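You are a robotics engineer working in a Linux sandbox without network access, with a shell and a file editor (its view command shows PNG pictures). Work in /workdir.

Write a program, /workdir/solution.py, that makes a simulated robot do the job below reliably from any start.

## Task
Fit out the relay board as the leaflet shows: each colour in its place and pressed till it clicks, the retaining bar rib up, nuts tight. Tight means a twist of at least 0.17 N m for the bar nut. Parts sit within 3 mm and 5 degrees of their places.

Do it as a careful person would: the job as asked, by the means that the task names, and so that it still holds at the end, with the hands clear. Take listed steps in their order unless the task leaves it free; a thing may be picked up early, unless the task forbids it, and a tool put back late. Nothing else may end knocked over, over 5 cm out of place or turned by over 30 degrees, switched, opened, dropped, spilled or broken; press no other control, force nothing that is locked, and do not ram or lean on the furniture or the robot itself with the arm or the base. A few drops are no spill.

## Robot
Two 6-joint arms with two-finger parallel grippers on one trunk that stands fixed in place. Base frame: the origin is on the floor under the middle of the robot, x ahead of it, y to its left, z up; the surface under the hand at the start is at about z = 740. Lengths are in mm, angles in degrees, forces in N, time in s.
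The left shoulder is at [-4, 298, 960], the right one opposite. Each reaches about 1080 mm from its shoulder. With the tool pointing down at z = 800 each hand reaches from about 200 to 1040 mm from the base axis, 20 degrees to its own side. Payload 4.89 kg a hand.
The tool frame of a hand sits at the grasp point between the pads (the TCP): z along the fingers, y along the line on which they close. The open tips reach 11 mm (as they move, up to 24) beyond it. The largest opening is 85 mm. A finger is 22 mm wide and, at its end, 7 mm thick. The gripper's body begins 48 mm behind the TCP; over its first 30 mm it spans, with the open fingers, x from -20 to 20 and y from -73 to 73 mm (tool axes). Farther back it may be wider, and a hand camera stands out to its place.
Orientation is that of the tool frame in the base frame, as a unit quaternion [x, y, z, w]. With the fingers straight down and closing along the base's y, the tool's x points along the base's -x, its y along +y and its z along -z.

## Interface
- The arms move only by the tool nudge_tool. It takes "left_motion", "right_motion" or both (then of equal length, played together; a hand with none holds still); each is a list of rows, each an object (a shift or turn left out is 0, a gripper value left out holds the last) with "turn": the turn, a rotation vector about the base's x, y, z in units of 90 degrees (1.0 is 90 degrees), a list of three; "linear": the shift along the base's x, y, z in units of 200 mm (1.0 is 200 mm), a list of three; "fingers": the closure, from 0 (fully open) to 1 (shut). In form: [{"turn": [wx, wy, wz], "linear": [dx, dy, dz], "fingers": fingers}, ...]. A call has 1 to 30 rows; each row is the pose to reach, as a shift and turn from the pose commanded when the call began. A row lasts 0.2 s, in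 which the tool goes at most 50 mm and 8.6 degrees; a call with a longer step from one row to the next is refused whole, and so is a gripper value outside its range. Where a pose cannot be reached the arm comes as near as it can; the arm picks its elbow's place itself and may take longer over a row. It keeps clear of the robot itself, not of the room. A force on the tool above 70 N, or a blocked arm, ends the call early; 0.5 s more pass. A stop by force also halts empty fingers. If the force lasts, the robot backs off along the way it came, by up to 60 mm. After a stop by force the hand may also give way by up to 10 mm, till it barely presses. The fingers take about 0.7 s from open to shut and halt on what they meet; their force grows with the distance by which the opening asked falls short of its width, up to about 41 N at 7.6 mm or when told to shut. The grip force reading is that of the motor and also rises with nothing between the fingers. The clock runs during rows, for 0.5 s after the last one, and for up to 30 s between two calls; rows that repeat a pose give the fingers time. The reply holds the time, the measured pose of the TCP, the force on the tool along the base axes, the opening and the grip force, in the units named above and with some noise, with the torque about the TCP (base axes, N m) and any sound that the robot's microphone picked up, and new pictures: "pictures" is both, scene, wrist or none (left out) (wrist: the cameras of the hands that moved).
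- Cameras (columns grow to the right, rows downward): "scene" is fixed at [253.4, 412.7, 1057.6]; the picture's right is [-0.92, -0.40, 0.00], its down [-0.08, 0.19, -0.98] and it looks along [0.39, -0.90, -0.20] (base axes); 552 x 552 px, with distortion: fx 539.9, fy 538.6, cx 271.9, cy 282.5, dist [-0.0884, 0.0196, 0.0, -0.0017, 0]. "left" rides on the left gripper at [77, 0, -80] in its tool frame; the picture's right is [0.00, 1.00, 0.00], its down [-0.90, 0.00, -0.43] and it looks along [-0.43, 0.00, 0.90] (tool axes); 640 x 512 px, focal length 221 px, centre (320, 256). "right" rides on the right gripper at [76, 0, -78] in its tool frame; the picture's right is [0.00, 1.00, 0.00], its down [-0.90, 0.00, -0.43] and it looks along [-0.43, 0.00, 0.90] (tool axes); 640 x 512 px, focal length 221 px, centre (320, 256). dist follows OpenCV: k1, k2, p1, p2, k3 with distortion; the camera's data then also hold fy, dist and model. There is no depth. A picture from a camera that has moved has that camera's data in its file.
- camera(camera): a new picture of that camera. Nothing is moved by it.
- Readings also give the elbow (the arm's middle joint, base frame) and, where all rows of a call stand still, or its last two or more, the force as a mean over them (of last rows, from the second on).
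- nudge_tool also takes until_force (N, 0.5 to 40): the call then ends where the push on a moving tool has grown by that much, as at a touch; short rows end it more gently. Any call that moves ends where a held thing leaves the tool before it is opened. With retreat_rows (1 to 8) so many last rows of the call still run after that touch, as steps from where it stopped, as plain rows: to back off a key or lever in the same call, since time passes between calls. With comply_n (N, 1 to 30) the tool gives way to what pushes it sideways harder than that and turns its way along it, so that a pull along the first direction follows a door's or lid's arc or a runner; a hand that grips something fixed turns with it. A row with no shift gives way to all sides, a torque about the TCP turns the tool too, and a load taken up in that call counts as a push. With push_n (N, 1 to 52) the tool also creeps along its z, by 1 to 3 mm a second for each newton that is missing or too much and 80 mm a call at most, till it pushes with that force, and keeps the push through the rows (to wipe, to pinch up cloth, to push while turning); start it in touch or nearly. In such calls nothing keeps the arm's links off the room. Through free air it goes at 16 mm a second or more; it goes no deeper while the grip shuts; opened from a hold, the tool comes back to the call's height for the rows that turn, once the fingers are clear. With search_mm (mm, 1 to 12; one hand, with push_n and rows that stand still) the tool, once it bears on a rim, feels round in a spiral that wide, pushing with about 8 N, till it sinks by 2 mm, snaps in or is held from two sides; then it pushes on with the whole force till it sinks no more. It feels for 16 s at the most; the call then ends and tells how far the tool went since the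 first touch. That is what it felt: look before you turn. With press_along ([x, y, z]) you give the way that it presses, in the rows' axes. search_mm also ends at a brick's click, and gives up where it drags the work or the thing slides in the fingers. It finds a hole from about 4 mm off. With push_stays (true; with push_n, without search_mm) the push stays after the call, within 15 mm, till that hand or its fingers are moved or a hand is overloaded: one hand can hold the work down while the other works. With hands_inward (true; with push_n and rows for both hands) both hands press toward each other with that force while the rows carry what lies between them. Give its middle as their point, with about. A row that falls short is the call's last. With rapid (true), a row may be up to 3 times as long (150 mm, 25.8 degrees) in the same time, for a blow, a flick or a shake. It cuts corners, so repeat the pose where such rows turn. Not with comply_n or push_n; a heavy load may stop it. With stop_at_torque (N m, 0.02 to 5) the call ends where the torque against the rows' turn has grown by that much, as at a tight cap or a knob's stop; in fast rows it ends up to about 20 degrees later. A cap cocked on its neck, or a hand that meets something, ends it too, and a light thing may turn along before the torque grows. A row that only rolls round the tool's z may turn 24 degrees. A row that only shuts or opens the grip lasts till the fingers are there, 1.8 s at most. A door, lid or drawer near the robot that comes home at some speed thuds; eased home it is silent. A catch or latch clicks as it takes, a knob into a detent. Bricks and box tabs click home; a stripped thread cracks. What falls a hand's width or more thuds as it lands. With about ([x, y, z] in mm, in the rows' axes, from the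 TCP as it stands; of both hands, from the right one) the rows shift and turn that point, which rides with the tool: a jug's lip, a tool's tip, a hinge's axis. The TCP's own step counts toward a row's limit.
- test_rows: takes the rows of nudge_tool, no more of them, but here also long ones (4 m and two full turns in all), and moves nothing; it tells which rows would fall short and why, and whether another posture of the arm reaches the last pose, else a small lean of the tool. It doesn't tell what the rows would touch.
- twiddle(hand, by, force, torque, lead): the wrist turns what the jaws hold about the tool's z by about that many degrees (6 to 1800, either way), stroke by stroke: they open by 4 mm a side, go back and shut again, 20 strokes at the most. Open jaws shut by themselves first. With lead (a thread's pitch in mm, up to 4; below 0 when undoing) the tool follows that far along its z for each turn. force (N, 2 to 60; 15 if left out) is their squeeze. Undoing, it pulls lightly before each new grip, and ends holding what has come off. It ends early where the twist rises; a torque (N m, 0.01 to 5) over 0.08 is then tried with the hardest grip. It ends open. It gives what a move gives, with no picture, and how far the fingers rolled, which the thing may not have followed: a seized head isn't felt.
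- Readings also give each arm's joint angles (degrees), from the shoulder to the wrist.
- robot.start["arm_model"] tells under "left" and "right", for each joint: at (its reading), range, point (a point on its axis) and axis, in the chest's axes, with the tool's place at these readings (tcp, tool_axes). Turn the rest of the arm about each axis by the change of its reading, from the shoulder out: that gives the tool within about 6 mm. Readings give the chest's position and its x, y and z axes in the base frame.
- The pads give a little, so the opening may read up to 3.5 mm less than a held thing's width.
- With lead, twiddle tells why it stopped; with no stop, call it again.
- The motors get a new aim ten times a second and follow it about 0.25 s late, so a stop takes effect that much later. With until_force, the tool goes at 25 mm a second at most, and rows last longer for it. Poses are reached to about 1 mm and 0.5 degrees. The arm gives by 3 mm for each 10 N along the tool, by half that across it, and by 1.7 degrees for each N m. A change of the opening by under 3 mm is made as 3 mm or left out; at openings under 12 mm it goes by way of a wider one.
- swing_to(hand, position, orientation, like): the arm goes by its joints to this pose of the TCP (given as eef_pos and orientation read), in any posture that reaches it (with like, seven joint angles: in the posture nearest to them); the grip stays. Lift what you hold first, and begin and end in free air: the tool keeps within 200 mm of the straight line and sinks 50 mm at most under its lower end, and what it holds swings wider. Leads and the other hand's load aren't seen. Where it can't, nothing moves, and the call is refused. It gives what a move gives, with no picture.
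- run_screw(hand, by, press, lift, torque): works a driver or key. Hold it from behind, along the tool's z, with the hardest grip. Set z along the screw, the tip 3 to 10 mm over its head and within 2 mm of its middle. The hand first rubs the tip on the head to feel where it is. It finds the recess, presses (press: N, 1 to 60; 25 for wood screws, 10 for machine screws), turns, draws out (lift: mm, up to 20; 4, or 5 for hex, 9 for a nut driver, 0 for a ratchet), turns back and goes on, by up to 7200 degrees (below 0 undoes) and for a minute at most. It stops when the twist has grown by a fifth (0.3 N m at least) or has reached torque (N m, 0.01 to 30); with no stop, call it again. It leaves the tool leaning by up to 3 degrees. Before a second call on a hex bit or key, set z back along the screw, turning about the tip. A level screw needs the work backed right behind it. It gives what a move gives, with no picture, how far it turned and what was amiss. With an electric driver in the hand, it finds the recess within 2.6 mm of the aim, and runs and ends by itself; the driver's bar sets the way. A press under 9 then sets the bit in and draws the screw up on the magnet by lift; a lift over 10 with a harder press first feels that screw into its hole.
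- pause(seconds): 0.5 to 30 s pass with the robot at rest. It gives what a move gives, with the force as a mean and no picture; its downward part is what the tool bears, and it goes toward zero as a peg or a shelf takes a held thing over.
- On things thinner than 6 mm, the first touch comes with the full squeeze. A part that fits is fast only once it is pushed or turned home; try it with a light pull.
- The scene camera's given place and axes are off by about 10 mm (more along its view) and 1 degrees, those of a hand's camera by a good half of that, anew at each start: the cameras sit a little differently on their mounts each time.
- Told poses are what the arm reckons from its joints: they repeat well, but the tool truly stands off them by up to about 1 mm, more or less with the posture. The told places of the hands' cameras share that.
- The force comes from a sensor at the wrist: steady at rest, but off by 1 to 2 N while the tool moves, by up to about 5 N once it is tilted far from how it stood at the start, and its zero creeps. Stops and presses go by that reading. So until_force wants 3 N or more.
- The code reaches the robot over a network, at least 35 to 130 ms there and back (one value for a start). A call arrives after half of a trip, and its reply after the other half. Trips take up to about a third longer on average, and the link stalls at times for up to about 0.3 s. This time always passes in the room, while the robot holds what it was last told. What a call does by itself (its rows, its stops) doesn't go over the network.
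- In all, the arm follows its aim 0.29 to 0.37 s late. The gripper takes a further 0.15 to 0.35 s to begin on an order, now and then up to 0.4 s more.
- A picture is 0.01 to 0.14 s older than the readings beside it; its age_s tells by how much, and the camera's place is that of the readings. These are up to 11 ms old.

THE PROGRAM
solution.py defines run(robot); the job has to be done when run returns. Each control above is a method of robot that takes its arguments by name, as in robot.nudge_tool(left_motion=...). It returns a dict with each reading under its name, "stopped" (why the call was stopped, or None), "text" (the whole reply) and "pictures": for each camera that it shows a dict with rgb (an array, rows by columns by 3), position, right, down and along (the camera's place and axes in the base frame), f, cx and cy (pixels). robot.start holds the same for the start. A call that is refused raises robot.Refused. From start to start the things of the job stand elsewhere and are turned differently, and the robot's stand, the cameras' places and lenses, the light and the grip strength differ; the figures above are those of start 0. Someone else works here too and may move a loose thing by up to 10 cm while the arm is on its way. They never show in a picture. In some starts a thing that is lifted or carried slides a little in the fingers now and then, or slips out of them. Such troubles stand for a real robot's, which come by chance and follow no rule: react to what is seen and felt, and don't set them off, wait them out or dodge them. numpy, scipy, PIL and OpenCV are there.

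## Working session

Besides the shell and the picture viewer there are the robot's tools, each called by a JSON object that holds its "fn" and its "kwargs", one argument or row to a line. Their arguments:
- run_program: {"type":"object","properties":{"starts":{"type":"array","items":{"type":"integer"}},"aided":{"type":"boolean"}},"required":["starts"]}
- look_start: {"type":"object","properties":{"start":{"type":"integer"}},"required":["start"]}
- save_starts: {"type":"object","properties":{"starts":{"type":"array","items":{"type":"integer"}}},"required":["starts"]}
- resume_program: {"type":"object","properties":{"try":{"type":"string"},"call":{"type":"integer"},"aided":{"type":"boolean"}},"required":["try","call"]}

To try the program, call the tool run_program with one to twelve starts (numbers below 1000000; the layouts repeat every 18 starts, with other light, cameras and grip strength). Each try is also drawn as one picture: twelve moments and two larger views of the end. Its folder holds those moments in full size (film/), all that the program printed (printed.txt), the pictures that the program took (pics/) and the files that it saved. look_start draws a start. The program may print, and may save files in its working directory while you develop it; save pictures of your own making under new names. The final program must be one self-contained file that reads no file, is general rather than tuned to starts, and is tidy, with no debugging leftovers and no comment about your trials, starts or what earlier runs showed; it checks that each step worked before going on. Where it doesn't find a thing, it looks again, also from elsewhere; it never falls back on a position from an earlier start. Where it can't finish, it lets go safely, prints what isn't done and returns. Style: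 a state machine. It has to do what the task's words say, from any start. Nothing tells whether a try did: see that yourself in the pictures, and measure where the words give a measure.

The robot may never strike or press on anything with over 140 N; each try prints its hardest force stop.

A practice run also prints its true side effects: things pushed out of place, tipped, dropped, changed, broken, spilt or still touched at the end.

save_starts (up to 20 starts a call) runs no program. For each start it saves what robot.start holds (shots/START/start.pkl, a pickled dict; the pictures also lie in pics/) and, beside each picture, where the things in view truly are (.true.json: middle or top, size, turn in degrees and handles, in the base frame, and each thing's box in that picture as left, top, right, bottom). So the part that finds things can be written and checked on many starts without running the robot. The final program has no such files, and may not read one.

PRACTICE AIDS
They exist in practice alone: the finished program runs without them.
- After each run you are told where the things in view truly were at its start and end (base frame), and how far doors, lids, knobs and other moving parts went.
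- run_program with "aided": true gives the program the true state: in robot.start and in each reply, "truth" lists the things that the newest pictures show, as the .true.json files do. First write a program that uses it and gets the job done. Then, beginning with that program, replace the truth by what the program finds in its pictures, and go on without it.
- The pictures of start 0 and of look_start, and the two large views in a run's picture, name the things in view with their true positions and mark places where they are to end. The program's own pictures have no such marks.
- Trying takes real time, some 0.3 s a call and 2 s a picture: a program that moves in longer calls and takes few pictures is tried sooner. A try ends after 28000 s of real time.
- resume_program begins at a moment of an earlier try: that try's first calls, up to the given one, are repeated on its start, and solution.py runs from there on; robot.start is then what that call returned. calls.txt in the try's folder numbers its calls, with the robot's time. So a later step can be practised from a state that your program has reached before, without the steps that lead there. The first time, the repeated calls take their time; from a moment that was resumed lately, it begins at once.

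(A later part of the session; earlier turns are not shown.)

```bash
cd /workdir; ls; ls dev dev/src; wc -l dev/src/*.py; cat dev/build.sh; tail -5 /tmp/mem.log
```

```text
bak
data
dev
pics
runs
shots
solution.py
start0
dev:
base.py
bg.py
board0.pkl
build.sh
collect.py
core.py
data.py
dbg.py
dbg2.py
det.py
det2.py
ed.py
exp_common.py
fitboard.py
lg.sh
log.py
mem.py
mont.py
plan_test.py
py
rv.py
shots.py
showmap.py
slides.py
src
stress.py
stuck.py
t1.py
t10.py
t11.py
t12.py
t13.py
t14.py
t2.py
t3.py
t4.py
t5.py
t6.py
t7.py
t8.py
t9.py
tilts.py
v.py

dev/src:
10_geometry.py
20_arm.py
30_view.py
40_board.py
45_colour.py
50_parts.py
52_fit.py
55_map.py
60_plan.py
65_grips.py
70_bench.py
80_job.py
  125 dev/src/10_geometry.py
  207 dev/src/20_arm.py
   98 dev/src/30_view.py
  142 dev/src/40_board.py
   47 dev/src/45_colour.py
  151 dev/src/50_parts.py
  130 dev/src/52_fit.py
  213 dev/src/55_map.py
  121 dev/src/60_plan.py
  213 dev/src/65_grips.py
  222 dev/src/70_bench.py
  487 dev/src/80_job.py
 2156 total
#!/bin/bash
# usage: build.sh [extra.py]   -> solution.py (with the extra appended) and dev/core.py
cd /workdir
cat dev/src/*.py > dev/core.py
cat dev/core.py "$@" > solution.py
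21:27:13 371 3613 22 16 16 15 
21:27:28 377 3607 22 16 16 15 
21:27:43 468 3516 23 22 3 3 
21:27:58 355 3629 22 13 3 3 
21:28:13 356 3628 22 13 3 3 
```

```bash
cd /workdir; cat dev/src/80_job.py
```

```text
# --------------------------------------------------------------------------- the state machine

SEARCH_WIDTHS = (3, 5)   # of the spirals in which a way in is felt for
PLUG_PUSHES = (20, 30, 40)       # N, tried in turn till a plug has snapped in
NUT_LEAD = 1.0
NUT_TORQUE = 0.33        # N m asked of the wrist, which leaves well over the 0.17 that is due
SETBACKS, STATES = 14, 200       # allowed for each step


class Job:
    """Each state is a method that does its share and returns the next state, or None."""

    def __init__(self, robot):
        self.robot = robot
        self.arms = [Arm(robot, hand) for hand in ('right', 'left')]
        self.overviews = [arm.view() for arm in self.arms]
        self.ruled_out = []      # places that seemed to hold what was sought, and did not
        self.views = []
        self.todo = leaflet()
        self.bench = self.arm = self.part = self.plan = None
        self.setbacks = self.vain_searches = self.states = 0

    def run(self):
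        state = self.find_board
        while state:
            self.states += 1
            if self.setbacks > SETBACKS or self.states > STATES:
                state = self.withdraw
            try:
                state = state()
            except (Trouble, self.robot.Refused) as trouble:
                print(f'{state.__name__}: {trouble}')
                state = self.after_setback(state)
        for step in self.todo:
            print('not done:', step)

    def after_setback(self, state):
        self.setbacks += 1
        if state == self.withdraw:
            return None
        return self.recover if self.bench and self.bench.parts else self.find_board

    @property
    def step(self):
        return self.todo[0]

    @property
    def goal(self):
        return self.bench.board @ self.step.place

    @property
    def doubt(self):
        """How far a sighting's rating may fall short; it grows while a part cannot be found."""
        return min(0.2 + 0.07 * self.vain_searches, 0.45)

    @property
    def holding(self):
        return -4 < self.arm.opening - self.plan.width < 2.5

    @property
    def held_pose(self):
        return self.arm.pose @ invert(self.plan.grip)

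    @property
    def height(self):
        """How far the held part is above its target."""
        return origin(self.held_pose)[2] - origin(self.plan.target)[2]

    def above_target(self, height):
        """The pose of the tool that has the held part so far above its target."""
        return shift(z=height) @ self.plan.target @ self.plan.grip

    # getting to know the bench

    def find_board(self):
        """Find the board in the hands' pictures, going toward the likeliest place until sure."""
        for _ in range(8):
            board, match = guess_board(self.overviews, (650, 0), 750, TABLE_LEVEL + BOARD_HEIGHT, 5.0,
                                       self.ruled_out)
            self.arms.sort(key=lambda arm: length(origin(board) - arm.shoulder))
            arm = self.arms[0]
            way = np.r_[origin(board)[:2], TABLE_LEVEL + 340] - origin(arm.pose)
            far = length(way[:2]) > 110
            way[:2] *= 110 / max(length(way[:2]), 110)
            if match < 0.7 and far and arm.solve(shift(*way) @ arm.pose)[1]:
                self.overviews.append(arm.move(shift(*way) @ arm.pose, 30, look=True))
            elif match < 0.55:
                self.ruled_out.append(origin(board))
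            else:
                self.arm = arm
                self.bench = Bench(arm, board @ turn(Z, 180 * (board[:3, 0] @ origin(board) < 0)))
                return self.park_other_arm
        raise Trouble('the board is not in sight')

    def park_other_arm(self):
        """Draw the arm that is farther from the board out of the way."""
        idle, space = self.arms[1], self.bench.space()
        for x, y in ((380, 420), (330, 330), (380, 200)):
            parked = shift(x, -y * idle.side, TABLE_LEVEL + 310) @ DOWN
            way = route(idle, space, idle.pose, parked, [FULL_OPENING])
            if way is not None:
                idle.follow(way)
                break
        return self.confirm_board

    def confirm_board(self):
        """Make sure of the board by its sockets."""
        bench = self.bench
        for yaw in (0, 60, -60):
            for view in bench.look_at(origin(bench.board), 260, yaw):
                guess, _ = guess_board([view], origin(bench.board), 190, origin(bench.board)[2], 2.0)
                board, sockets = best_fit(board_in_view(view, guess @ turn(Z, angle)) for angle in (0, 180))
                if sockets >= 5:
                    bench.board, self.views = board, [view]
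                    return self.calibrate_camera
                self.overviews.append(view)
        self.ruled_out.append(origin(bench.board))
        raise Trouble('that is not the board')

    def calibrate_camera(self):
        """Find how the camera sits on the hand, by looking at the sockets from all sides."""
        bench, boards = self.bench, [self.bench.board]
        for yaw, pitch in ((-80, 20), (-140, 0), (0, 22), (0, -20), (80, 20), (130, 0)):
            for view in bench.look_at(origin(bench.board), 205, yaw, pitch):
                board, sockets = board_in_view(view, bench.board, 14)
                if sockets >= 4:
                    self.views.append(view)
                    boards.append(board)
        if len(boards) < 3:
            raise Trouble('too few views show the sockets')
        self.arm.mount, bench.board = calibrate(self.views, boards, self.arm.mount)
        return self.map_table

    def map_table(self):
        """Look the table over, feel its level, and find the parts."""
        bench, arm = self.bench, self.arm
        views = self.views + bench.look_over()
        bench.draw_map(views)
        level = self.feel_table() + BOARD_HEIGHT
        arm.mount, bench.board = calibrate(views, [bench.board] * len(views), arm.mount, level)
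        bench.draw_map(views)
        bench.take_stock(views)
        self.views, self.ruled_out = [], []
        return self.choose

    def feel_table(self):
        """The table's level, by a touch of the shut fingers on a bare spot near the board."""
        bench, arm, space = self.bench, self.arm, self.bench.space()
        x, y, yaw = grid(np.arange(-200.0, 180, 10), np.arange(-300.0, 300, 10), (0, 90, -90))
        tools = bench.table @ shift(x, y, tip_reach(0) + 2) @ turn(Z, yaw) @ DOWN
        room, inland = space.room(origin(tools)[:, None])
        costs = np.hypot(x, y) + abs(yaw) / 3 + 300 * ramp(np.minimum(room, inland - 20), 32, 12)
        for k in admitted(costs, lambda some: Planner(arm, space, None).takes(tools[some], 0, ROOMY)):
            bench.go(hover(tools[k]), 1, look=False)
            arm.feel(hover(tools[k], 5), 4, 6)
            met = arm.feel(hover(tools[k], -8), 0.5, 3.5)
            level = origin(arm.pose)[2] - tip_reach(0)
            arm.move(hover(tools[k]))
            if met and abs(level - bench.level) < 4:
                return level
        return bench.level

    # choosing and finding the next part

    def choose(self):
        """Decide which part to take next, and how."""
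        self.part = None
        if not self.todo:
            return self.withdraw
        bench, step = self.bench, self.step
        parts = [part for part in bench.loose if (part.kind, part.colour) == (step.kind, step.colour)]
        parts.sort(key=lambda part: length(part.middle - origin(self.goal)))
        if not parts:
            return self.search
        circuit = footprint(rectangle(*CIRCUIT_HALF))
        on_board = [part for part in bench.loose if (bench.outline(part, 0) & circuit).any()]
        choices = [(part, self.goal if part in parts else None) for part in on_board or parts]
        for part, goal in choices:
            if (part.flat or part.views) and self.adopt(part, goal, (ROOMY, NARROW)):
                return self.approach
            if not part.views:
                self.part = part
                return self.study
        for part, goal in choices:
            if self.adopt(part, goal, (TIGHT,)):
                return self.approach
        self.part = choices[0][0]
        return self.make_room

    def adopt(self, part, goal, rooms, away_from=None):
        """Make a plan for a part, and tell whether there is one."""
        self.part, planner = part, self.bench.planner(part)
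        if away_from:
            planner.space.open_top = planner.space.open_top & ~self.bench.around(away_from.middle, 110)
        for pose in part.kind.readings(part.pose):
            self.plan = planner.plan(pose, goal, rooms)
            if self.plan:
                part.pose = pose
                return True
        return False

    def make_room(self):
        """Move the nearest neighbour away from a part that the hand cannot get at."""
        bench, hemmed = self.bench, self.part
        near = [part for part in bench.loose
                if part is not hemmed and (bench.outline(part, 0) & bench.around(hemmed.middle, 110)).any()]
        for part in sorted(near, key=lambda part: length(part.middle - hemmed.middle)):
            if self.adopt(part, None, (ROOMY, NARROW, TIGHT), hemmed):
                return self.approach if part.flat or part.views else self.study
        self.part = hemmed
        raise Trouble(f'there is no way to take the {hemmed}')

    def study(self):
        """Look at the part closely from three sides, and fit it afresh."""
        bench, part, ground = self.bench, self.part, self.bench.ground()
        part.views = bench.screen(bench.look_round(part.middle, 240 if part.kind is BAR else 195), part.colour)
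        if not part.views:
            raise Trouble(f'the {part} cannot be looked at')
        if part.kind is BAR:
            pose, rating = fit_bar(part.views, part.pose, ground)
        else:
            sighting = (part.views, part.kind, part.colour)
            pose, rating = fit_flat(*sighting, np.r_[part.middle[:2], bench.level])
            slanted = best_fit([fit_freely(*sighting, part.middle, ground),
                                refine_freely(*sighting, part.pose, 2, 8, ground)])
            on_table = ground.clearance(place(pose, part.kind.shape.probes)) > -1
            part.flat = on_table and rating > slanted[1] - 0.07
            pose, rating = (pose, rating) if part.flat else slanted
        if rating < part.kind.rating - self.doubt:
            self.ruled_out.append(part.middle)
            raise Trouble(f'the {part} is not where it seemed to be')
        part.pose = pose
        return self.choose

    def search(self):
        """Look for a part round where it was last known to be, and then all over the table."""
        bench, lost = self.bench, self.part
        if lost in bench.loose:
            bench.forget(lost)
        sought, self.part = lost or self.step, None
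        if not bench.missing()[sought.kind, sought.colour]:
            return self.choose
        where = bench.map.open_top.copy()
        for spot in self.ruled_out[-3:]:
            where &= ~bench.around(spot, 12)
        if lost:
            spot = np.r_[lost.middle[:2], bench.level + BOARD_HEIGHT]
            if bench.retrieve(bench.look_round(spot, 250), lost.kind, lost.colour,
                              where & bench.around(spot, 190), self.doubt):
                return self.choose
        yaw = (0, 50, -50)[self.vain_searches % 3]
        if bench.retrieve(bench.look_over(yaw) + bench.look_round(origin(bench.board), 230),
                          sought.kind, sought.colour, where, self.doubt):
            return self.choose
        self.vain_searches += 1
        self.ruled_out = []
        raise Trouble(f'the {sought.colour} {sought.kind.name} is not to be seen')

    # handling a part

    def approach(self):
        """Go above the grip, and make sure by a picture that the part lies as it should."""
        bench, part, plan = self.bench, self.part, self.plan
        views = bench.screen([bench.go(hover(part.pose @ plan.grip), plan.opening)], part.colour)
        if part.flat:
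            pose, _ = refine_flat(views, part.kind, part.colour, part.pose, 2, 4)
        else:
            pose, _ = refine_freely(views + part.views, part.kind, part.colour, part.pose, 1, 2.5, bench.ground())
        match, moved = Match(views[0], part.kind, part.colour, pose), part.offset(pose)
        allowance = self.doubt + 0.1 if part.views else 0.1
        unlike = match.share > 0.3 and match(pose) < part.kind.rating - allowance
        if not part.views and (unlike or moved > 4.5):
            return self.study
        if unlike:
            self.ruled_out.append(part.middle)
            raise Trouble(f'the {part} is not where it was')
        tools, part.pose = np.array([part.pose, pose]) @ plan.grip, pose
        free = bench.planner(part).takes(tools, plan.width, (plan.room[0], TIGHT[1]))
        return self.take if moved < 6 and (free[1] or free[0] and moved < 3) else self.choose

    def take(self):
        """Come down round the part, shut the fingers and lift."""
        arm, part, plan = self.arm, self.part, self.plan
        tool = part.pose @ plan.grip
        arm.move(hover(tool, HOVER - 8), 6)
        arm.feel(tool, 2.5, 5)
        miss = place(invert(tool), origin(arm.pose)[None])[0]
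        if length(miss) > 3.5:
            raise Trouble(f'the fingers met something beside the {part}')
        arm.set_fingers(0)
        if not self.holding:
            opening = arm.opening
            arm.set_fingers(plan.opening)
            raise Trouble(f'the fingers shut to {opening:.0f} mm, not on the {part}')
        plan.grip = plan.grip @ shift(miss[0], 0, miss[2])
        self.bench.pick_up(part)
        arm.move(hover(tool), 8)
        return self.carry

    def carry(self):
        """Bring the part above its target."""
        part, plan = self.part, self.plan
        height = max(HOVER, self.step.entry + 20) if plan.final else HOVER
        self.bench.go(self.above_target(height), load=place(invert(plan.grip), part.kind.shape.surface),
                      look=False)
        self.make_sure_of_hold()
        if not plan.final:
            return self.set_down
        return {NUT: self.start_nut, PILLAR: self.slip_on, BAR: self.slip_on}.get(part.kind, self.plug_in)

    def make_sure_of_hold(self):
        if not self.holding:
            raise Trouble(f'the {self.part} has left the fingers')

    def set_down(self):
        """Lower the part till it touches the table, and let go."""
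        for height, step, force in ((8, 4, 6), (-6, 0.5, 3), (-20, 0.5, 3)):
            if self.arm.feel(self.above_target(height), step, force):
                break
        if self.height > 14:
            raise Trouble('the spot on the table is not free')
        as_planned = abs(self.height) < 3.5 and not self.setbacks
        self.let_go(self.plan.target, ROOMY[0])
        self.part.flat = as_planned and self.part.kind is not BAR
        return self.choose

    def let_go(self, pose, gap):
        self.arm.set_fingers(self.plan.width + 2 * gap)
        self.bench.put_down(pose)
        self.arm.move(shift(z=HOVER) @ self.arm.pose, 10)

    # fitting a part

    def lower_to_entry(self):
        """Lower the part from above its socket or stud till it meets that, or is a little way in."""
        arm, entry = self.arm, self.step.entry
        if self.height < entry + 5:
            arm.move(shift(z=entry + 8 - self.height) @ arm.pose, 5)
        if not arm.feel(self.above_target(entry + 6), 4, 6):
            arm.feel(self.above_target(entry - 8), 0.6, 4)

    def plug_in(self):
        """Feel a plug into its socket, hold it upright there and push it in."""
        arm = self.arm
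        arm.heard_snap = False
        for width in SEARCH_WIDTHS:
            self.lower_to_entry()
            arm.feel_round(width, 8)
            self.make_sure_of_hold()
            entered = self.height < RIM_HEIGHT - 1.8
            if entered or arm.heard_snap:
                break
        upright = shift(*origin(self.held_pose) - origin(self.plan.target)) @ self.above_target(0)
        arm.move(upright)
        arm.feel(shift(z=-35) @ upright, 1.2, PLUG_PUSHES[0] + 4)
        if not entered and not arm.heard_snap:
            raise Trouble(f'the {self.step} did not go in')
        self.let_go(self.plan.target, IN_SOCKET[0])
        self.part.fitted = arm.heard_snap
        return self.press_home

    def press_home(self):
        """Press on a plug's top with the shut fingers, so that it has snapped in and sits square."""
        arm, part, grip = self.arm, self.part, self.plan.grip
        top = part.pose @ shift(*Z * (part.kind.size[2] + tip_reach(0)) - origin(grip)) @ grip
        arm.set_fingers(1)
        met = arm.feel(shift(z=6) @ top, 4, 6) or arm.feel(shift(z=-4) @ top, 0.8, 4)
        for force in PLUG_PUSHES if met else ():
            arm.feel(shift(z=-32) @ top, 1.1, force)
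            if arm.heard_snap:
                break
        part.fitted = met and arm.heard_snap
        arm.move(shift(z=35) @ top)
        if not part.fitted:
            raise Trouble(f'the {self.step} did not snap in')
        return self.check

    def slip_on(self):
        """Feel a pillar or the bar over the studs, and push it down to its seat."""
        arm, entry = self.arm, self.step.entry
        for width in SEARCH_WIDTHS:
            self.lower_to_entry()
            if self.height < entry - 7:
                arm.feel(self.above_target(-2), 2, 4)
            if self.height > 1.5:
                arm.feel_round(width, 12)
            if 1.5 < self.height < entry - 4:
                arm.feel(shift(z=-self.height - 20) @ arm.pose, 1.2, 22)
            self.make_sure_of_hold()
            if self.height < 2.5:
                self.let_go(self.plan.target, IN_SOCKET[0])
                self.part.fitted = True
                return self.check
        raise Trouble(f'the {self.step} did not go down')

    def start_nut(self):
        """Feel a nut onto its stud, where it sinks as far as its thread begins."""
        for width in SEARCH_WIDTHS:
            self.lower_to_entry()
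            if self.height > self.step.entry - 4:
                self.arm.feel_round(width, 8)
            self.make_sure_of_hold()
            if self.height < self.step.entry - 3:
                return self.tighten
        raise Trouble(f'the {self.step} did not go on')

    def tighten(self):
        """Run the nut down its stud until the twist rises; take it off again if it will not seat."""
        arm = self.arm
        tight = any(arm.twiddle(1080, NUT_TORQUE, NUT_LEAD) for _ in range(3))
        if tight and self.height < 2.5:
            self.let_go(self.plan.target, IN_SOCKET[0] + 2)
            self.part.fitted = True
            return self.check
        for _ in range(4):
            if not self.holding:
                arm.twiddle(-1080, 2 * NUT_TORQUE, -NUT_LEAD)
        raise Trouble(f'the {self.step} did not seat')

    def check(self):
        """Make sure by pictures that the part stays in its place."""
        bench, part = self.bench, self.part

        def in_place(views):
            pose, rating = refine_flat(bench.screen(views, part.colour, part), part.kind, part.colour,
                                       part.pose, 1, 0, 5)
            return rating > 0.5 and part.offset(pose) < 5

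        view = self.arm.move(self.arm.pose, look=True)
        bench.notice(view)
        if not in_place([view]) and not in_place(bench.look_round(part.middle, 210)):
            part.fitted = False
            raise Trouble(f'the {self.step} has not stayed there')
        return self.tick_off

    def tick_off(self):
        """Count the step as done."""
        print('done:', self.todo.pop(0))
        self.ruled_out = []
        self.setbacks = self.vain_searches = self.states = 0
        return self.choose

    # setbacks

    def recover(self):
        """Back off after a setback, and go on from how things are then."""
        bench, arm = self.bench, self.arm
        arm.read(self.robot.pause(seconds=1))
        if bench.held and not self.holding:
            self.part.pose = self.held_pose
            bench.forget(self.part)
        rise = max(bench.level + 110 - origin(arm.pose)[2], 0)
        if rise > 1:
            arm.move(hover(arm.pose, rise), 8)
        if self.part and self.part.fitted:
            return self.tick_off
        return self.put_aside if bench.held else self.search if self.todo else self.withdraw

    def put_aside(self):
        """Find a spot on the table for a part that cannot go where it was meant to."""
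        bench, part, plan = self.bench, self.part, self.plan
        if not plan.final:
            taken = footprint(place(invert(bench.table) @ plan.target, part.kind.shape.corners), 15)
            bench.map.heights[taken] = PILLAR.size[2]
        upright = abs(plan.target[2, 2]) > 0.9
        target = bench.planner(part).spot(upright, plan.grip, plan.width, self.arm.pose)
        if target is None:
            raise Trouble(f'there is no spot for the {part}')
        plan.target, plan.final = target, False
        return self.carry

    def withdraw(self):
        """Let go of anything that is still held, on whatever is below it, and take the hand away."""
        bench, arm = self.bench, self.arm
        if bench is None:
            return None
        if bench.held:
            arm.feel(shift(z=bench.level - origin(arm.pose)[2]) @ arm.pose, 4, 4)
            self.let_go(self.held_pose, NARROW[0])
        bench.look_at(origin(bench.board), 330)
        return None


def run(robot):
    Job(robot).run()
```

```bash
cd /workdir; cat dev/src/70_bench.py; cat dev/src/65_grips.py
```

```text
# ------------------------------------------------------------------------------------- bench

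@dataclass(eq=False)
class Part:
    kind: Kind
    colour: str
    pose: np.ndarray
    flat: bool = False       # it is known to rest flat on the table
    fitted: bool = False
    views: list = field(default_factory=list)     # close views of it as it lies now

    def __str__(self):
        return f'{self.colour} {self.kind.name}'

    @property
    def middle(self):
        return self.kind.middle(self.pose)

    def offset(self, pose):
        """How far the part's corners are from those of a pose."""
        corners = self.kind.shape.corners
        return length(place(pose, corners) - place(self.pose, corners)).max()


def blind_space(board):
    """The room that can be counted on round the board before the table is mapped."""
    behind = np.arange(MAP_SIZE[0]) + MAP_LOW[0] - 165
    heights = np.clip(behind * LEAFLET_SLOPE, 70, UNSEEN).astype(np.int16)
    return Space(board @ shift(z=-BOARD_HEIGHT), np.tile(heights[:, None], MAP_SIZE[1]), (-435, 5000))


class Bench:
    """What is known of the board, the table and the parts, and the moves that rely on it."""

    def __init__(self, arm, board):
        self.arm, self.board = arm, board
        self.palette = self.map = self.held = None
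        self.parts = []
        self.clutter = np.zeros(MAP_SIZE, bool)      # where things stand that are no parts

    @property
    def table(self):
        return self.board @ shift(z=-BOARD_HEIGHT)

    @property
    def level(self):
        return origin(self.table)[2]

    @property
    def resting(self):
        return [part for part in self.parts if part is not self.held]

    @property
    def loose(self):
        return [part for part in self.resting if not part.fitted]

    # the map

    def outline(self, part, margin):
        return footprint(place(invert(self.table) @ part.pose, part.kind.shape.corners), margin)

    def around(self, spot, radius):
        return footprint(place(invert(self.table), spot + circle(radius)))

    def known_heights(self, without=None):
        """The heights of the board and of the parts."""
        heights = np.zeros(MAP_SIZE, np.int16)
        paint(heights, BOARD_SHAPE, shift(z=BOARD_HEIGHT))
        for part in self.resting:
            if part is not without:
                paint(heights, part.kind.shape, invert(self.table) @ part.pose)
        return heights

    def other_heights(self):
        """The heights of everything else, less the slivers that known things hide from view."""
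        covered = footprint(rectangle(*BOARD_HALF), 3)
        for part in self.resting:
            covered |= self.outline(part, 3)
        heights = np.minimum(self.map.heights, self.map.ceiling) * ~covered
        fringe = cv2.dilate(covered.astype(np.uint8), disc(12)) > 0
        return np.where(fringe, cv2.morphologyEx(heights, cv2.MORPH_OPEN, disc(4)),
                        cv2.morphologyEx(heights, cv2.MORPH_OPEN, disc(2)))

    def space(self, without=None):
        """The room for the arm, perhaps as if one part were not there."""
        if self.map is None:
            return blind_space(self.board)
        heights = np.maximum(self.other_heights(), self.known_heights(without))
        return Space(self.table, heights, self.map.walls, self.map.open_top)

    def ground(self):
        """What a fallen part may lie on: the table, the board and the fitted parts."""
        heights = np.zeros(MAP_SIZE, np.int16)
        paint(heights, SLAB, shift(z=BOARD_HEIGHT))
        for part in self.parts:
            if part.fitted:
                paint(heights, part.kind.shape, invert(self.table) @ part.pose)
        return Space(self.table, cv2.erode(heights, disc(2)), self.map.walls)

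    def planner(self, part):
        return Planner(self.arm, self.space(part), part.kind)

    def draw_map(self, views):
        self.palette = Palette(views, self.board)
        self.map = TableMap(self.table)
        self.notice(*views)
        self.map.find_bounds()

    def notice(self, *views):
        """Take views into the map."""
        known = self.known_heights()
        for view in views:
            view.palette = self.palette
            if self.map is not None and self.held is None:
                self.map.update(view, known)

    # the parts

    def missing(self):
        """How many parts of each kind and colour are not accounted for."""
        return (collections.Counter((step.kind, step.colour) for step in leaflet())
                - collections.Counter((part.kind, part.colour) for part in self.parts))

    def vacant(self, where):
        """Those cells of the map in which a missing part could lie."""
        where = where & self.map.open_top & ~self.clutter
        for part in self.loose:
            where &= ~self.outline(part, 1)
        return where

    def enrol(self, part, where):
        """Take a part into the list if it lies in those cells of the map."""
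        if (self.around(part.middle, 1) & where).any():
            self.parts.append(part)

    def take_stock(self, views):
        """Find the bar, and the parts that rest flat on the table."""
        where = ~footprint(rectangle(*BOARD_HALF))
        self.retrieve(views, BAR, 'metal', self.map.open_top, 0.0)
        for (kind, colour), count in self.missing().items():
            vacant = self.vacant(where)
            for pose in [] if kind is BAR else find_flat(views, self.table, kind, colour, vacant, count):
                self.enrol(Part(kind, colour, pose, flat=True), vacant)
        if not self.missing():
            self.clutter = cv2.dilate(self.other_heights(), disc(3)) > 0

    def retrieve(self, views, kind, colour, where, doubt):
        """Look through views for a part, however it lies, and tell whether it was found."""
        count, ground = len(self.parts), self.ground()
        self.screen(views, colour)
        if kind is BAR:
            where = self.map.open_top
            pose, rating = find_bar(views, ground, where)
        else:
            where = self.vacant(where)
            pose, rating = find_stray(views, ground, kind, colour, where)
        if rating > kind.rating - doubt:
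            self.enrol(Part(kind, colour, pose), where)
        return len(self.parts) > count

    def screen(self, views, colour, subject=None):
        """Let views know which fitted parts stand in the way, or have the colour that is sought."""
        for view in views:
            view.hide_behind([(part.kind.shape, part.pose, part.colour == colour)
                              for part in self.parts if part.fitted and part is not subject])
        return views

    def forget(self, part):
        """Strike off a part that is not where it was; its place counts as taken till seen bare."""
        if part is self.held:
            self.held = None
        else:
            paint(self.map.heights, part.kind.shape, invert(self.table) @ part.pose)
        self.parts.remove(part)

    def pick_up(self, part):
        near = self.outline(part, 12)
        self.map.heights[near] = self.other_heights()[near]
        self.held = part

    def put_down(self, pose):
        part, self.held = self.held, None
        part.pose, part.flat, part.views = pose, False, []

    # moves

    def go(self, pose, opening=None, load=None, look=True):
        """Go to a pose by a free way, and look from there."""
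        openings = {round(self.arm.opening), round(opening or self.arm.opening)}
        way = route(self.arm, self.space(), self.arm.pose, pose, openings, load)
        if way is None:
            raise Trouble('there is no free way')
        view = self.arm.follow(way, opening, look)
        if look:
            self.notice(view)
        return view

    def look_at(self, target, distance, yaw=0.0, pitch=0.0):
        """A view of a place, from about the given side of the board, as a list of one or none."""
        arm, space = self.arm, self.space()
        poses, yaws, pitches, rolls = viewpoints(
            arm, target, distance, np.arange(-180.0, 180, 15), pitch + np.array([0, 10, 20, 30, 45]),
            (0, 15, -15, 30, -30))
        costs = abs(pitches - pitch) + abs(rolls) + abs(wrap(yaws - yaw - heading(self.board))) / 4
        for k in admitted(costs, lambda some: space.admits(arm, poses[some], FULL_OPENING, 12), 6):
            if route(arm, space, arm.pose, poses[k], {round(arm.opening), FULL_OPENING}) is not None:
                return [self.go(poses[k], FULL_OPENING)]
        return []

    def look_round(self, target, distance):
        """Views of a place from three sides."""
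        return [view for yaw, pitch in ((0, 0), (75, 15), (-75, 15))
                for view in self.look_at(target, distance, yaw, pitch)]

    def look_over(self, yaw=0.0):
        """Views of the table all round the board."""
        spots = ((-130, 0), (-130, 250), (10, 270), (140, 250), (150, 0), (140, -250), (10, -270),
                 (-130, -250))
        return [view for x, y in spots for view in self.look_at(
            origin(self.table @ shift(x, y)), 280, yaw, 10 * (x > 100))]


# ------------------------------------------------------------------------------------- grips
# A grip is the pose of the tool in the frame of the part that it holds.

HOVER = 48.0             # how far above a grip the hand stops to look
ROOMY, NARROW, TIGHT = (8.0, 3.0), (5.0, 2.0), (3.0, 1.0)    # gap to each pad, and margin round it
IN_SOCKET = (4.0, 1.5)


@dataclass
class Grips:
    poses: np.ndarray
    widths: np.ndarray       # between the pads
    tips: np.ndarray         # the corners of the fingertips
    costs: np.ndarray


def faces_of(kind):
    """The pairs of faces by which a part can be held: a frame between them, with y along the
    line on which the fingers close, the faces' half extents along its x and z, and their gap."""
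    x, y, top = kind.size
    body, half = shift(z=(kind.grip_from + top) / 2), (top - kind.grip_from) / 2
    if kind.round:
        return [(body @ turn(Z, angle), 4.0, half, y) for angle in range(0, 360, 15)]
    if kind is BAR:
        return [(shift(along) @ body @ turn(Z, angle), 11.0, half, y)
                for along in range(-45, 46, 15) for angle in (0, 180)]
    return ([(body @ turn(Z, angle), x / 2, half, y) for angle in (0, 180)]
            + [(body @ turn(Z, angle), y / 2, half, x) for angle in (90, 270)]
            + [(shift(z=top / 2) @ turn(X, angle), x / 2 - 2, y / 2 - 2, top + 0.5)
               for angle in (90, 270)])


@functools.cache
def grips_of(kind):
    """Every grip in which enough of the pads bears on a part."""
    groups = []
    tilt, aside, depth = grid(np.arange(0.0, 360, 5), np.arange(-9.0, 10, 3), np.arange(-12, 22, 1.0))
    tips = turn(Y, tilt) @ shift(aside, 0, depth)
    for face, half_x, half_z, width in faces_of(kind):
        x, z = grid(*[(np.arange(8) - 3.5) / 4 * min(half, 22) for half in (half_x, half_z)])
        on_pad = place(invert(tips), np.c_[x, 0 * x, z])
        covered = ((abs(on_pad[..., 0]) < 11) & (on_pad[..., 2] < 0)).mean(1)
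        area = 4 * min(half_x, 22) * min(half_z, 22)
        bearing = np.minimum(covered * area / min(area, 330), 1)
        corners = place(face @ tips, rectangle(11, width / 2 + 7.5))
        good = bearing > 0.28
        if kind is BAR:
            good &= (corners[..., 2].min(1) > PLATE_THICKNESS + 1) & (abs(tilt - 180) <= 30)
        costs = (25 * (1 - bearing) ** 2 + 0.25 * abs(aside) + 0.1 * abs(origin(face)[0])
                 + 4 * (width > kind.size[1] + 1))
        groups.append((face @ tips[good] @ shift(z=-tip_reach(width)), np.full(good.sum(), width),
                       corners[good], costs[good]))
    return Grips(*map(np.concatenate, zip(*groups)))


def fitting_grips(kind):
    """The grips, straight from above, in which a part is fitted."""
    return kind.turns @ shift(z=kind.tips + tip_reach(kind.size[1])) @ DOWN


def turning_grips(kind):
    """Grips in which a part that lies on its side is easily stood up."""
    tip = shift(7.5 - kind.size[0] / 2, 0, kind.size[2] / 2 + 1)
    return (tip @ turn(Y, -120) @ shift(z=-tip_reach(kind.size[1])))[None]


def lean(poses):
    """How far tools are from pointing straight down."""
    return np.degrees(np.arccos(np.clip(-poses[..., 2, 2], -1, 1)))


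def effort(arm, poses, start):
    """A cost for going to poses from a given one, and for straining the arm there."""
    joints, good, _ = arm.solve(poses)
    travel = abs(joints - arm.solve(start)[0]) @ [0.03, 0.03, 0.03, 0.02, 0.02, 0.012]
    spare = np.minimum(joints - arm.limits[:, 0], arm.limits[:, 1] - joints)
    return np.where(good, travel + 5 * ramp(spare, 18, 0).sum(-1), np.inf)


def admitted(costs, admits, limit=1):
    """The indices of the cheapest few candidates that pass a test."""
    order, passed = np.argsort(costs)[:np.isfinite(costs).sum()], []
    for start in range(0, len(order), 150):
        some = order[start:start + 150]
        passed += list(some[admits(some)])
        if len(passed) >= limit:
            break
    return passed[:limit]


def hover(tools, height=HOVER):
    """Poses above those of a grip; the way down keeps the part between the fingers."""
    across = tools[..., :3, 1]
    up = unit(Z - across * across[..., 2:])
    return shift(*np.moveaxis(height * up, -1, 0)) @ tools


@dataclass
class Plan:
    """How to take a part, and where to put it: in its place, or on the table for another grip."""
    grip: np.ndarray
    width: float
    room: tuple
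    target: np.ndarray
    final: bool

    @property
    def opening(self):
        return self.width + 2 * self.room[0]


class Planner:
    """Finds grips for one part, and spots to put it down, among everything else."""

    def __init__(self, arm, space, kind):
        self.arm, self.space, self.kind = arm, space, kind

    def takes(self, tools, width, room):
        """Which tool poses leave room to come down open, to shut and to look from above."""
        opening, margin = width + 2 * room[0], room[1]
        good = self.space.admits(self.arm, tools, opening, margin)
        good[good] = self.space.admits(self.arm, tools[good], width, margin)
        for rise in (0, 35):
            good[good] = self.space.admits(self.arm, shift(z=rise) @ hover(tools[good]), opening, margin)
        return good

    def plan(self, pose, goal, rooms):
        """The shortest way on for a part; without a goal it is only moved aside."""
        ways = [functools.partial(self.by_way_of_table, pose, True)]
        if goal is not None:
            ways.insert(0, functools.partial(self.direct, pose, goal))
        if self.kind is not BAR:
            ways.append(functools.partial(self.by_way_of_table, pose, False))
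        return next(filter(None, (way(room) for way in ways for room in rooms)), None)

    def direct(self, pose, goal, room):
        grips, width = fitting_grips(self.kind), self.kind.size[1]
        tools = pose @ grips
        costs = effort(self.arm, tools, self.arm.pose)
        costs[lean(tools) > (9 if self.kind is BAR else 3)] = np.inf
        for k in admitted(costs, lambda some: self.takes(tools[some], width, room), 3):
            target = self.fitting_pose(goal, grips[k], tools[k])
            if target is not None:
                return Plan(grips[k], width, room, target, True)
        return None

    def fitting_pose(self, goal, grip, start):
        """Of the like poses of a part in its place, the one that suits a grip best."""
        targets = goal @ self.kind.turns
        tools = targets @ grip
        costs = effort(self.arm, tools, start)
        if self.kind is NUT:
            costs += abs(self.arm.solve(tools)[0][:, 5]) / 10
        best = admitted(costs, lambda some: self.takes(tools[some], self.kind.size[1], IN_SOCKET))
        return targets[best[0]] if best else None

    def by_way_of_table(self, pose, upright, room):
        grips = grips_of(self.kind)
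        rest = self.kind.rests[0 if upright else 1][0]
        body = np.vstack([np.vstack(solid) for solid in body_solids(0) + [camera_solid()]])
        leans, able = [], abs((rest @ grips.poses)[:, 2, 1]) < 0.1
        for over_table in (shift(z=-self.space.level) @ pose, rest):
            tools = over_table @ grips.poses
            leans.append(lean(tools))
            able &= ((place(over_table, grips.tips)[..., 2].min(1) > 2.2) & (leans[-1] < 72)
                     & ((tools[:, 2, :3] @ body.T).min(1) + tools[:, 2, 3] > 6.5))
        poses, widths, tools = grips.poses[able], grips.widths[able], pose @ grips.poses[able]
        costs = (grips.costs[able] + ((np.array(leans)[:, able] / 30) ** 2).sum(0)
                 + effort(self.arm, tools, self.arm.pose))

        def takes(some):
            good = np.zeros(len(some), bool)
            for width in np.unique(widths[some]):
                same = widths[some] == width
                good[same] = self.takes(tools[some[same]], width, room)
            return good

        for _ in range(8):
            best = admitted(costs, takes)
            if not best:
                return None
            grip, width = poses[best[0]], widths[best[0]]
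            target = self.spot(upright, grip, width, pose @ grip)
            if target is not None:
                return Plan(grip, width, room, target, False)
            alike = abs(poses[:, :3, :3] - grip[:3, :3]).max((1, 2)) < 0.01
            costs[alike | (costs < costs[best[0]])] = np.inf
        return None

    def spot(self, upright, grip, width, start):
        """A pose on bare table for a held part, from which it can be taken on."""
        kind, space = self.kind, self.space
        rest = kind.rests[0 if upright else 1][0]
        next_grips = fitting_grips(kind)[::4 if kind.round else 1] if upright else turning_grips(kind)
        x, y, yaw = grid(np.arange(-200.0, 180, 20), np.arange(-400.0, 400, 20), np.arange(0.0, 360, 15))
        poses = space.table @ shift(x, y) @ turn(Z, yaw) @ rest
        room, inland = space.room(place(poses, kind.shape.probes if kind is BAR else kind.shape.corners))
        poses, room, inland = (some[(room > 12) & (inland > 32)] for some in (poses, room, inland))
        costs = (effort(self.arm, poses @ grip, start) + 12 * ramp(room, 42, 12) + 10 * ramp(inland, 120, 32)
                 + np.min([effort(self.arm, poses @ g, start) for g in next_grips], 0)
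                 + length(origin(poses) - origin(start)) / 50
                 + length(origin(poses) - origin(space.table)) / 120)

        def takes(some):
            good = self.takes(poses[some] @ grip, width, ROOMY)
            good[good] = np.any([self.takes(poses[some[good]] @ g, kind.size[1], ROOMY)
                                 for g in next_grips], 0)
            return good

        best = admitted(costs, takes)
        return poses[best[0]] if best else None
```

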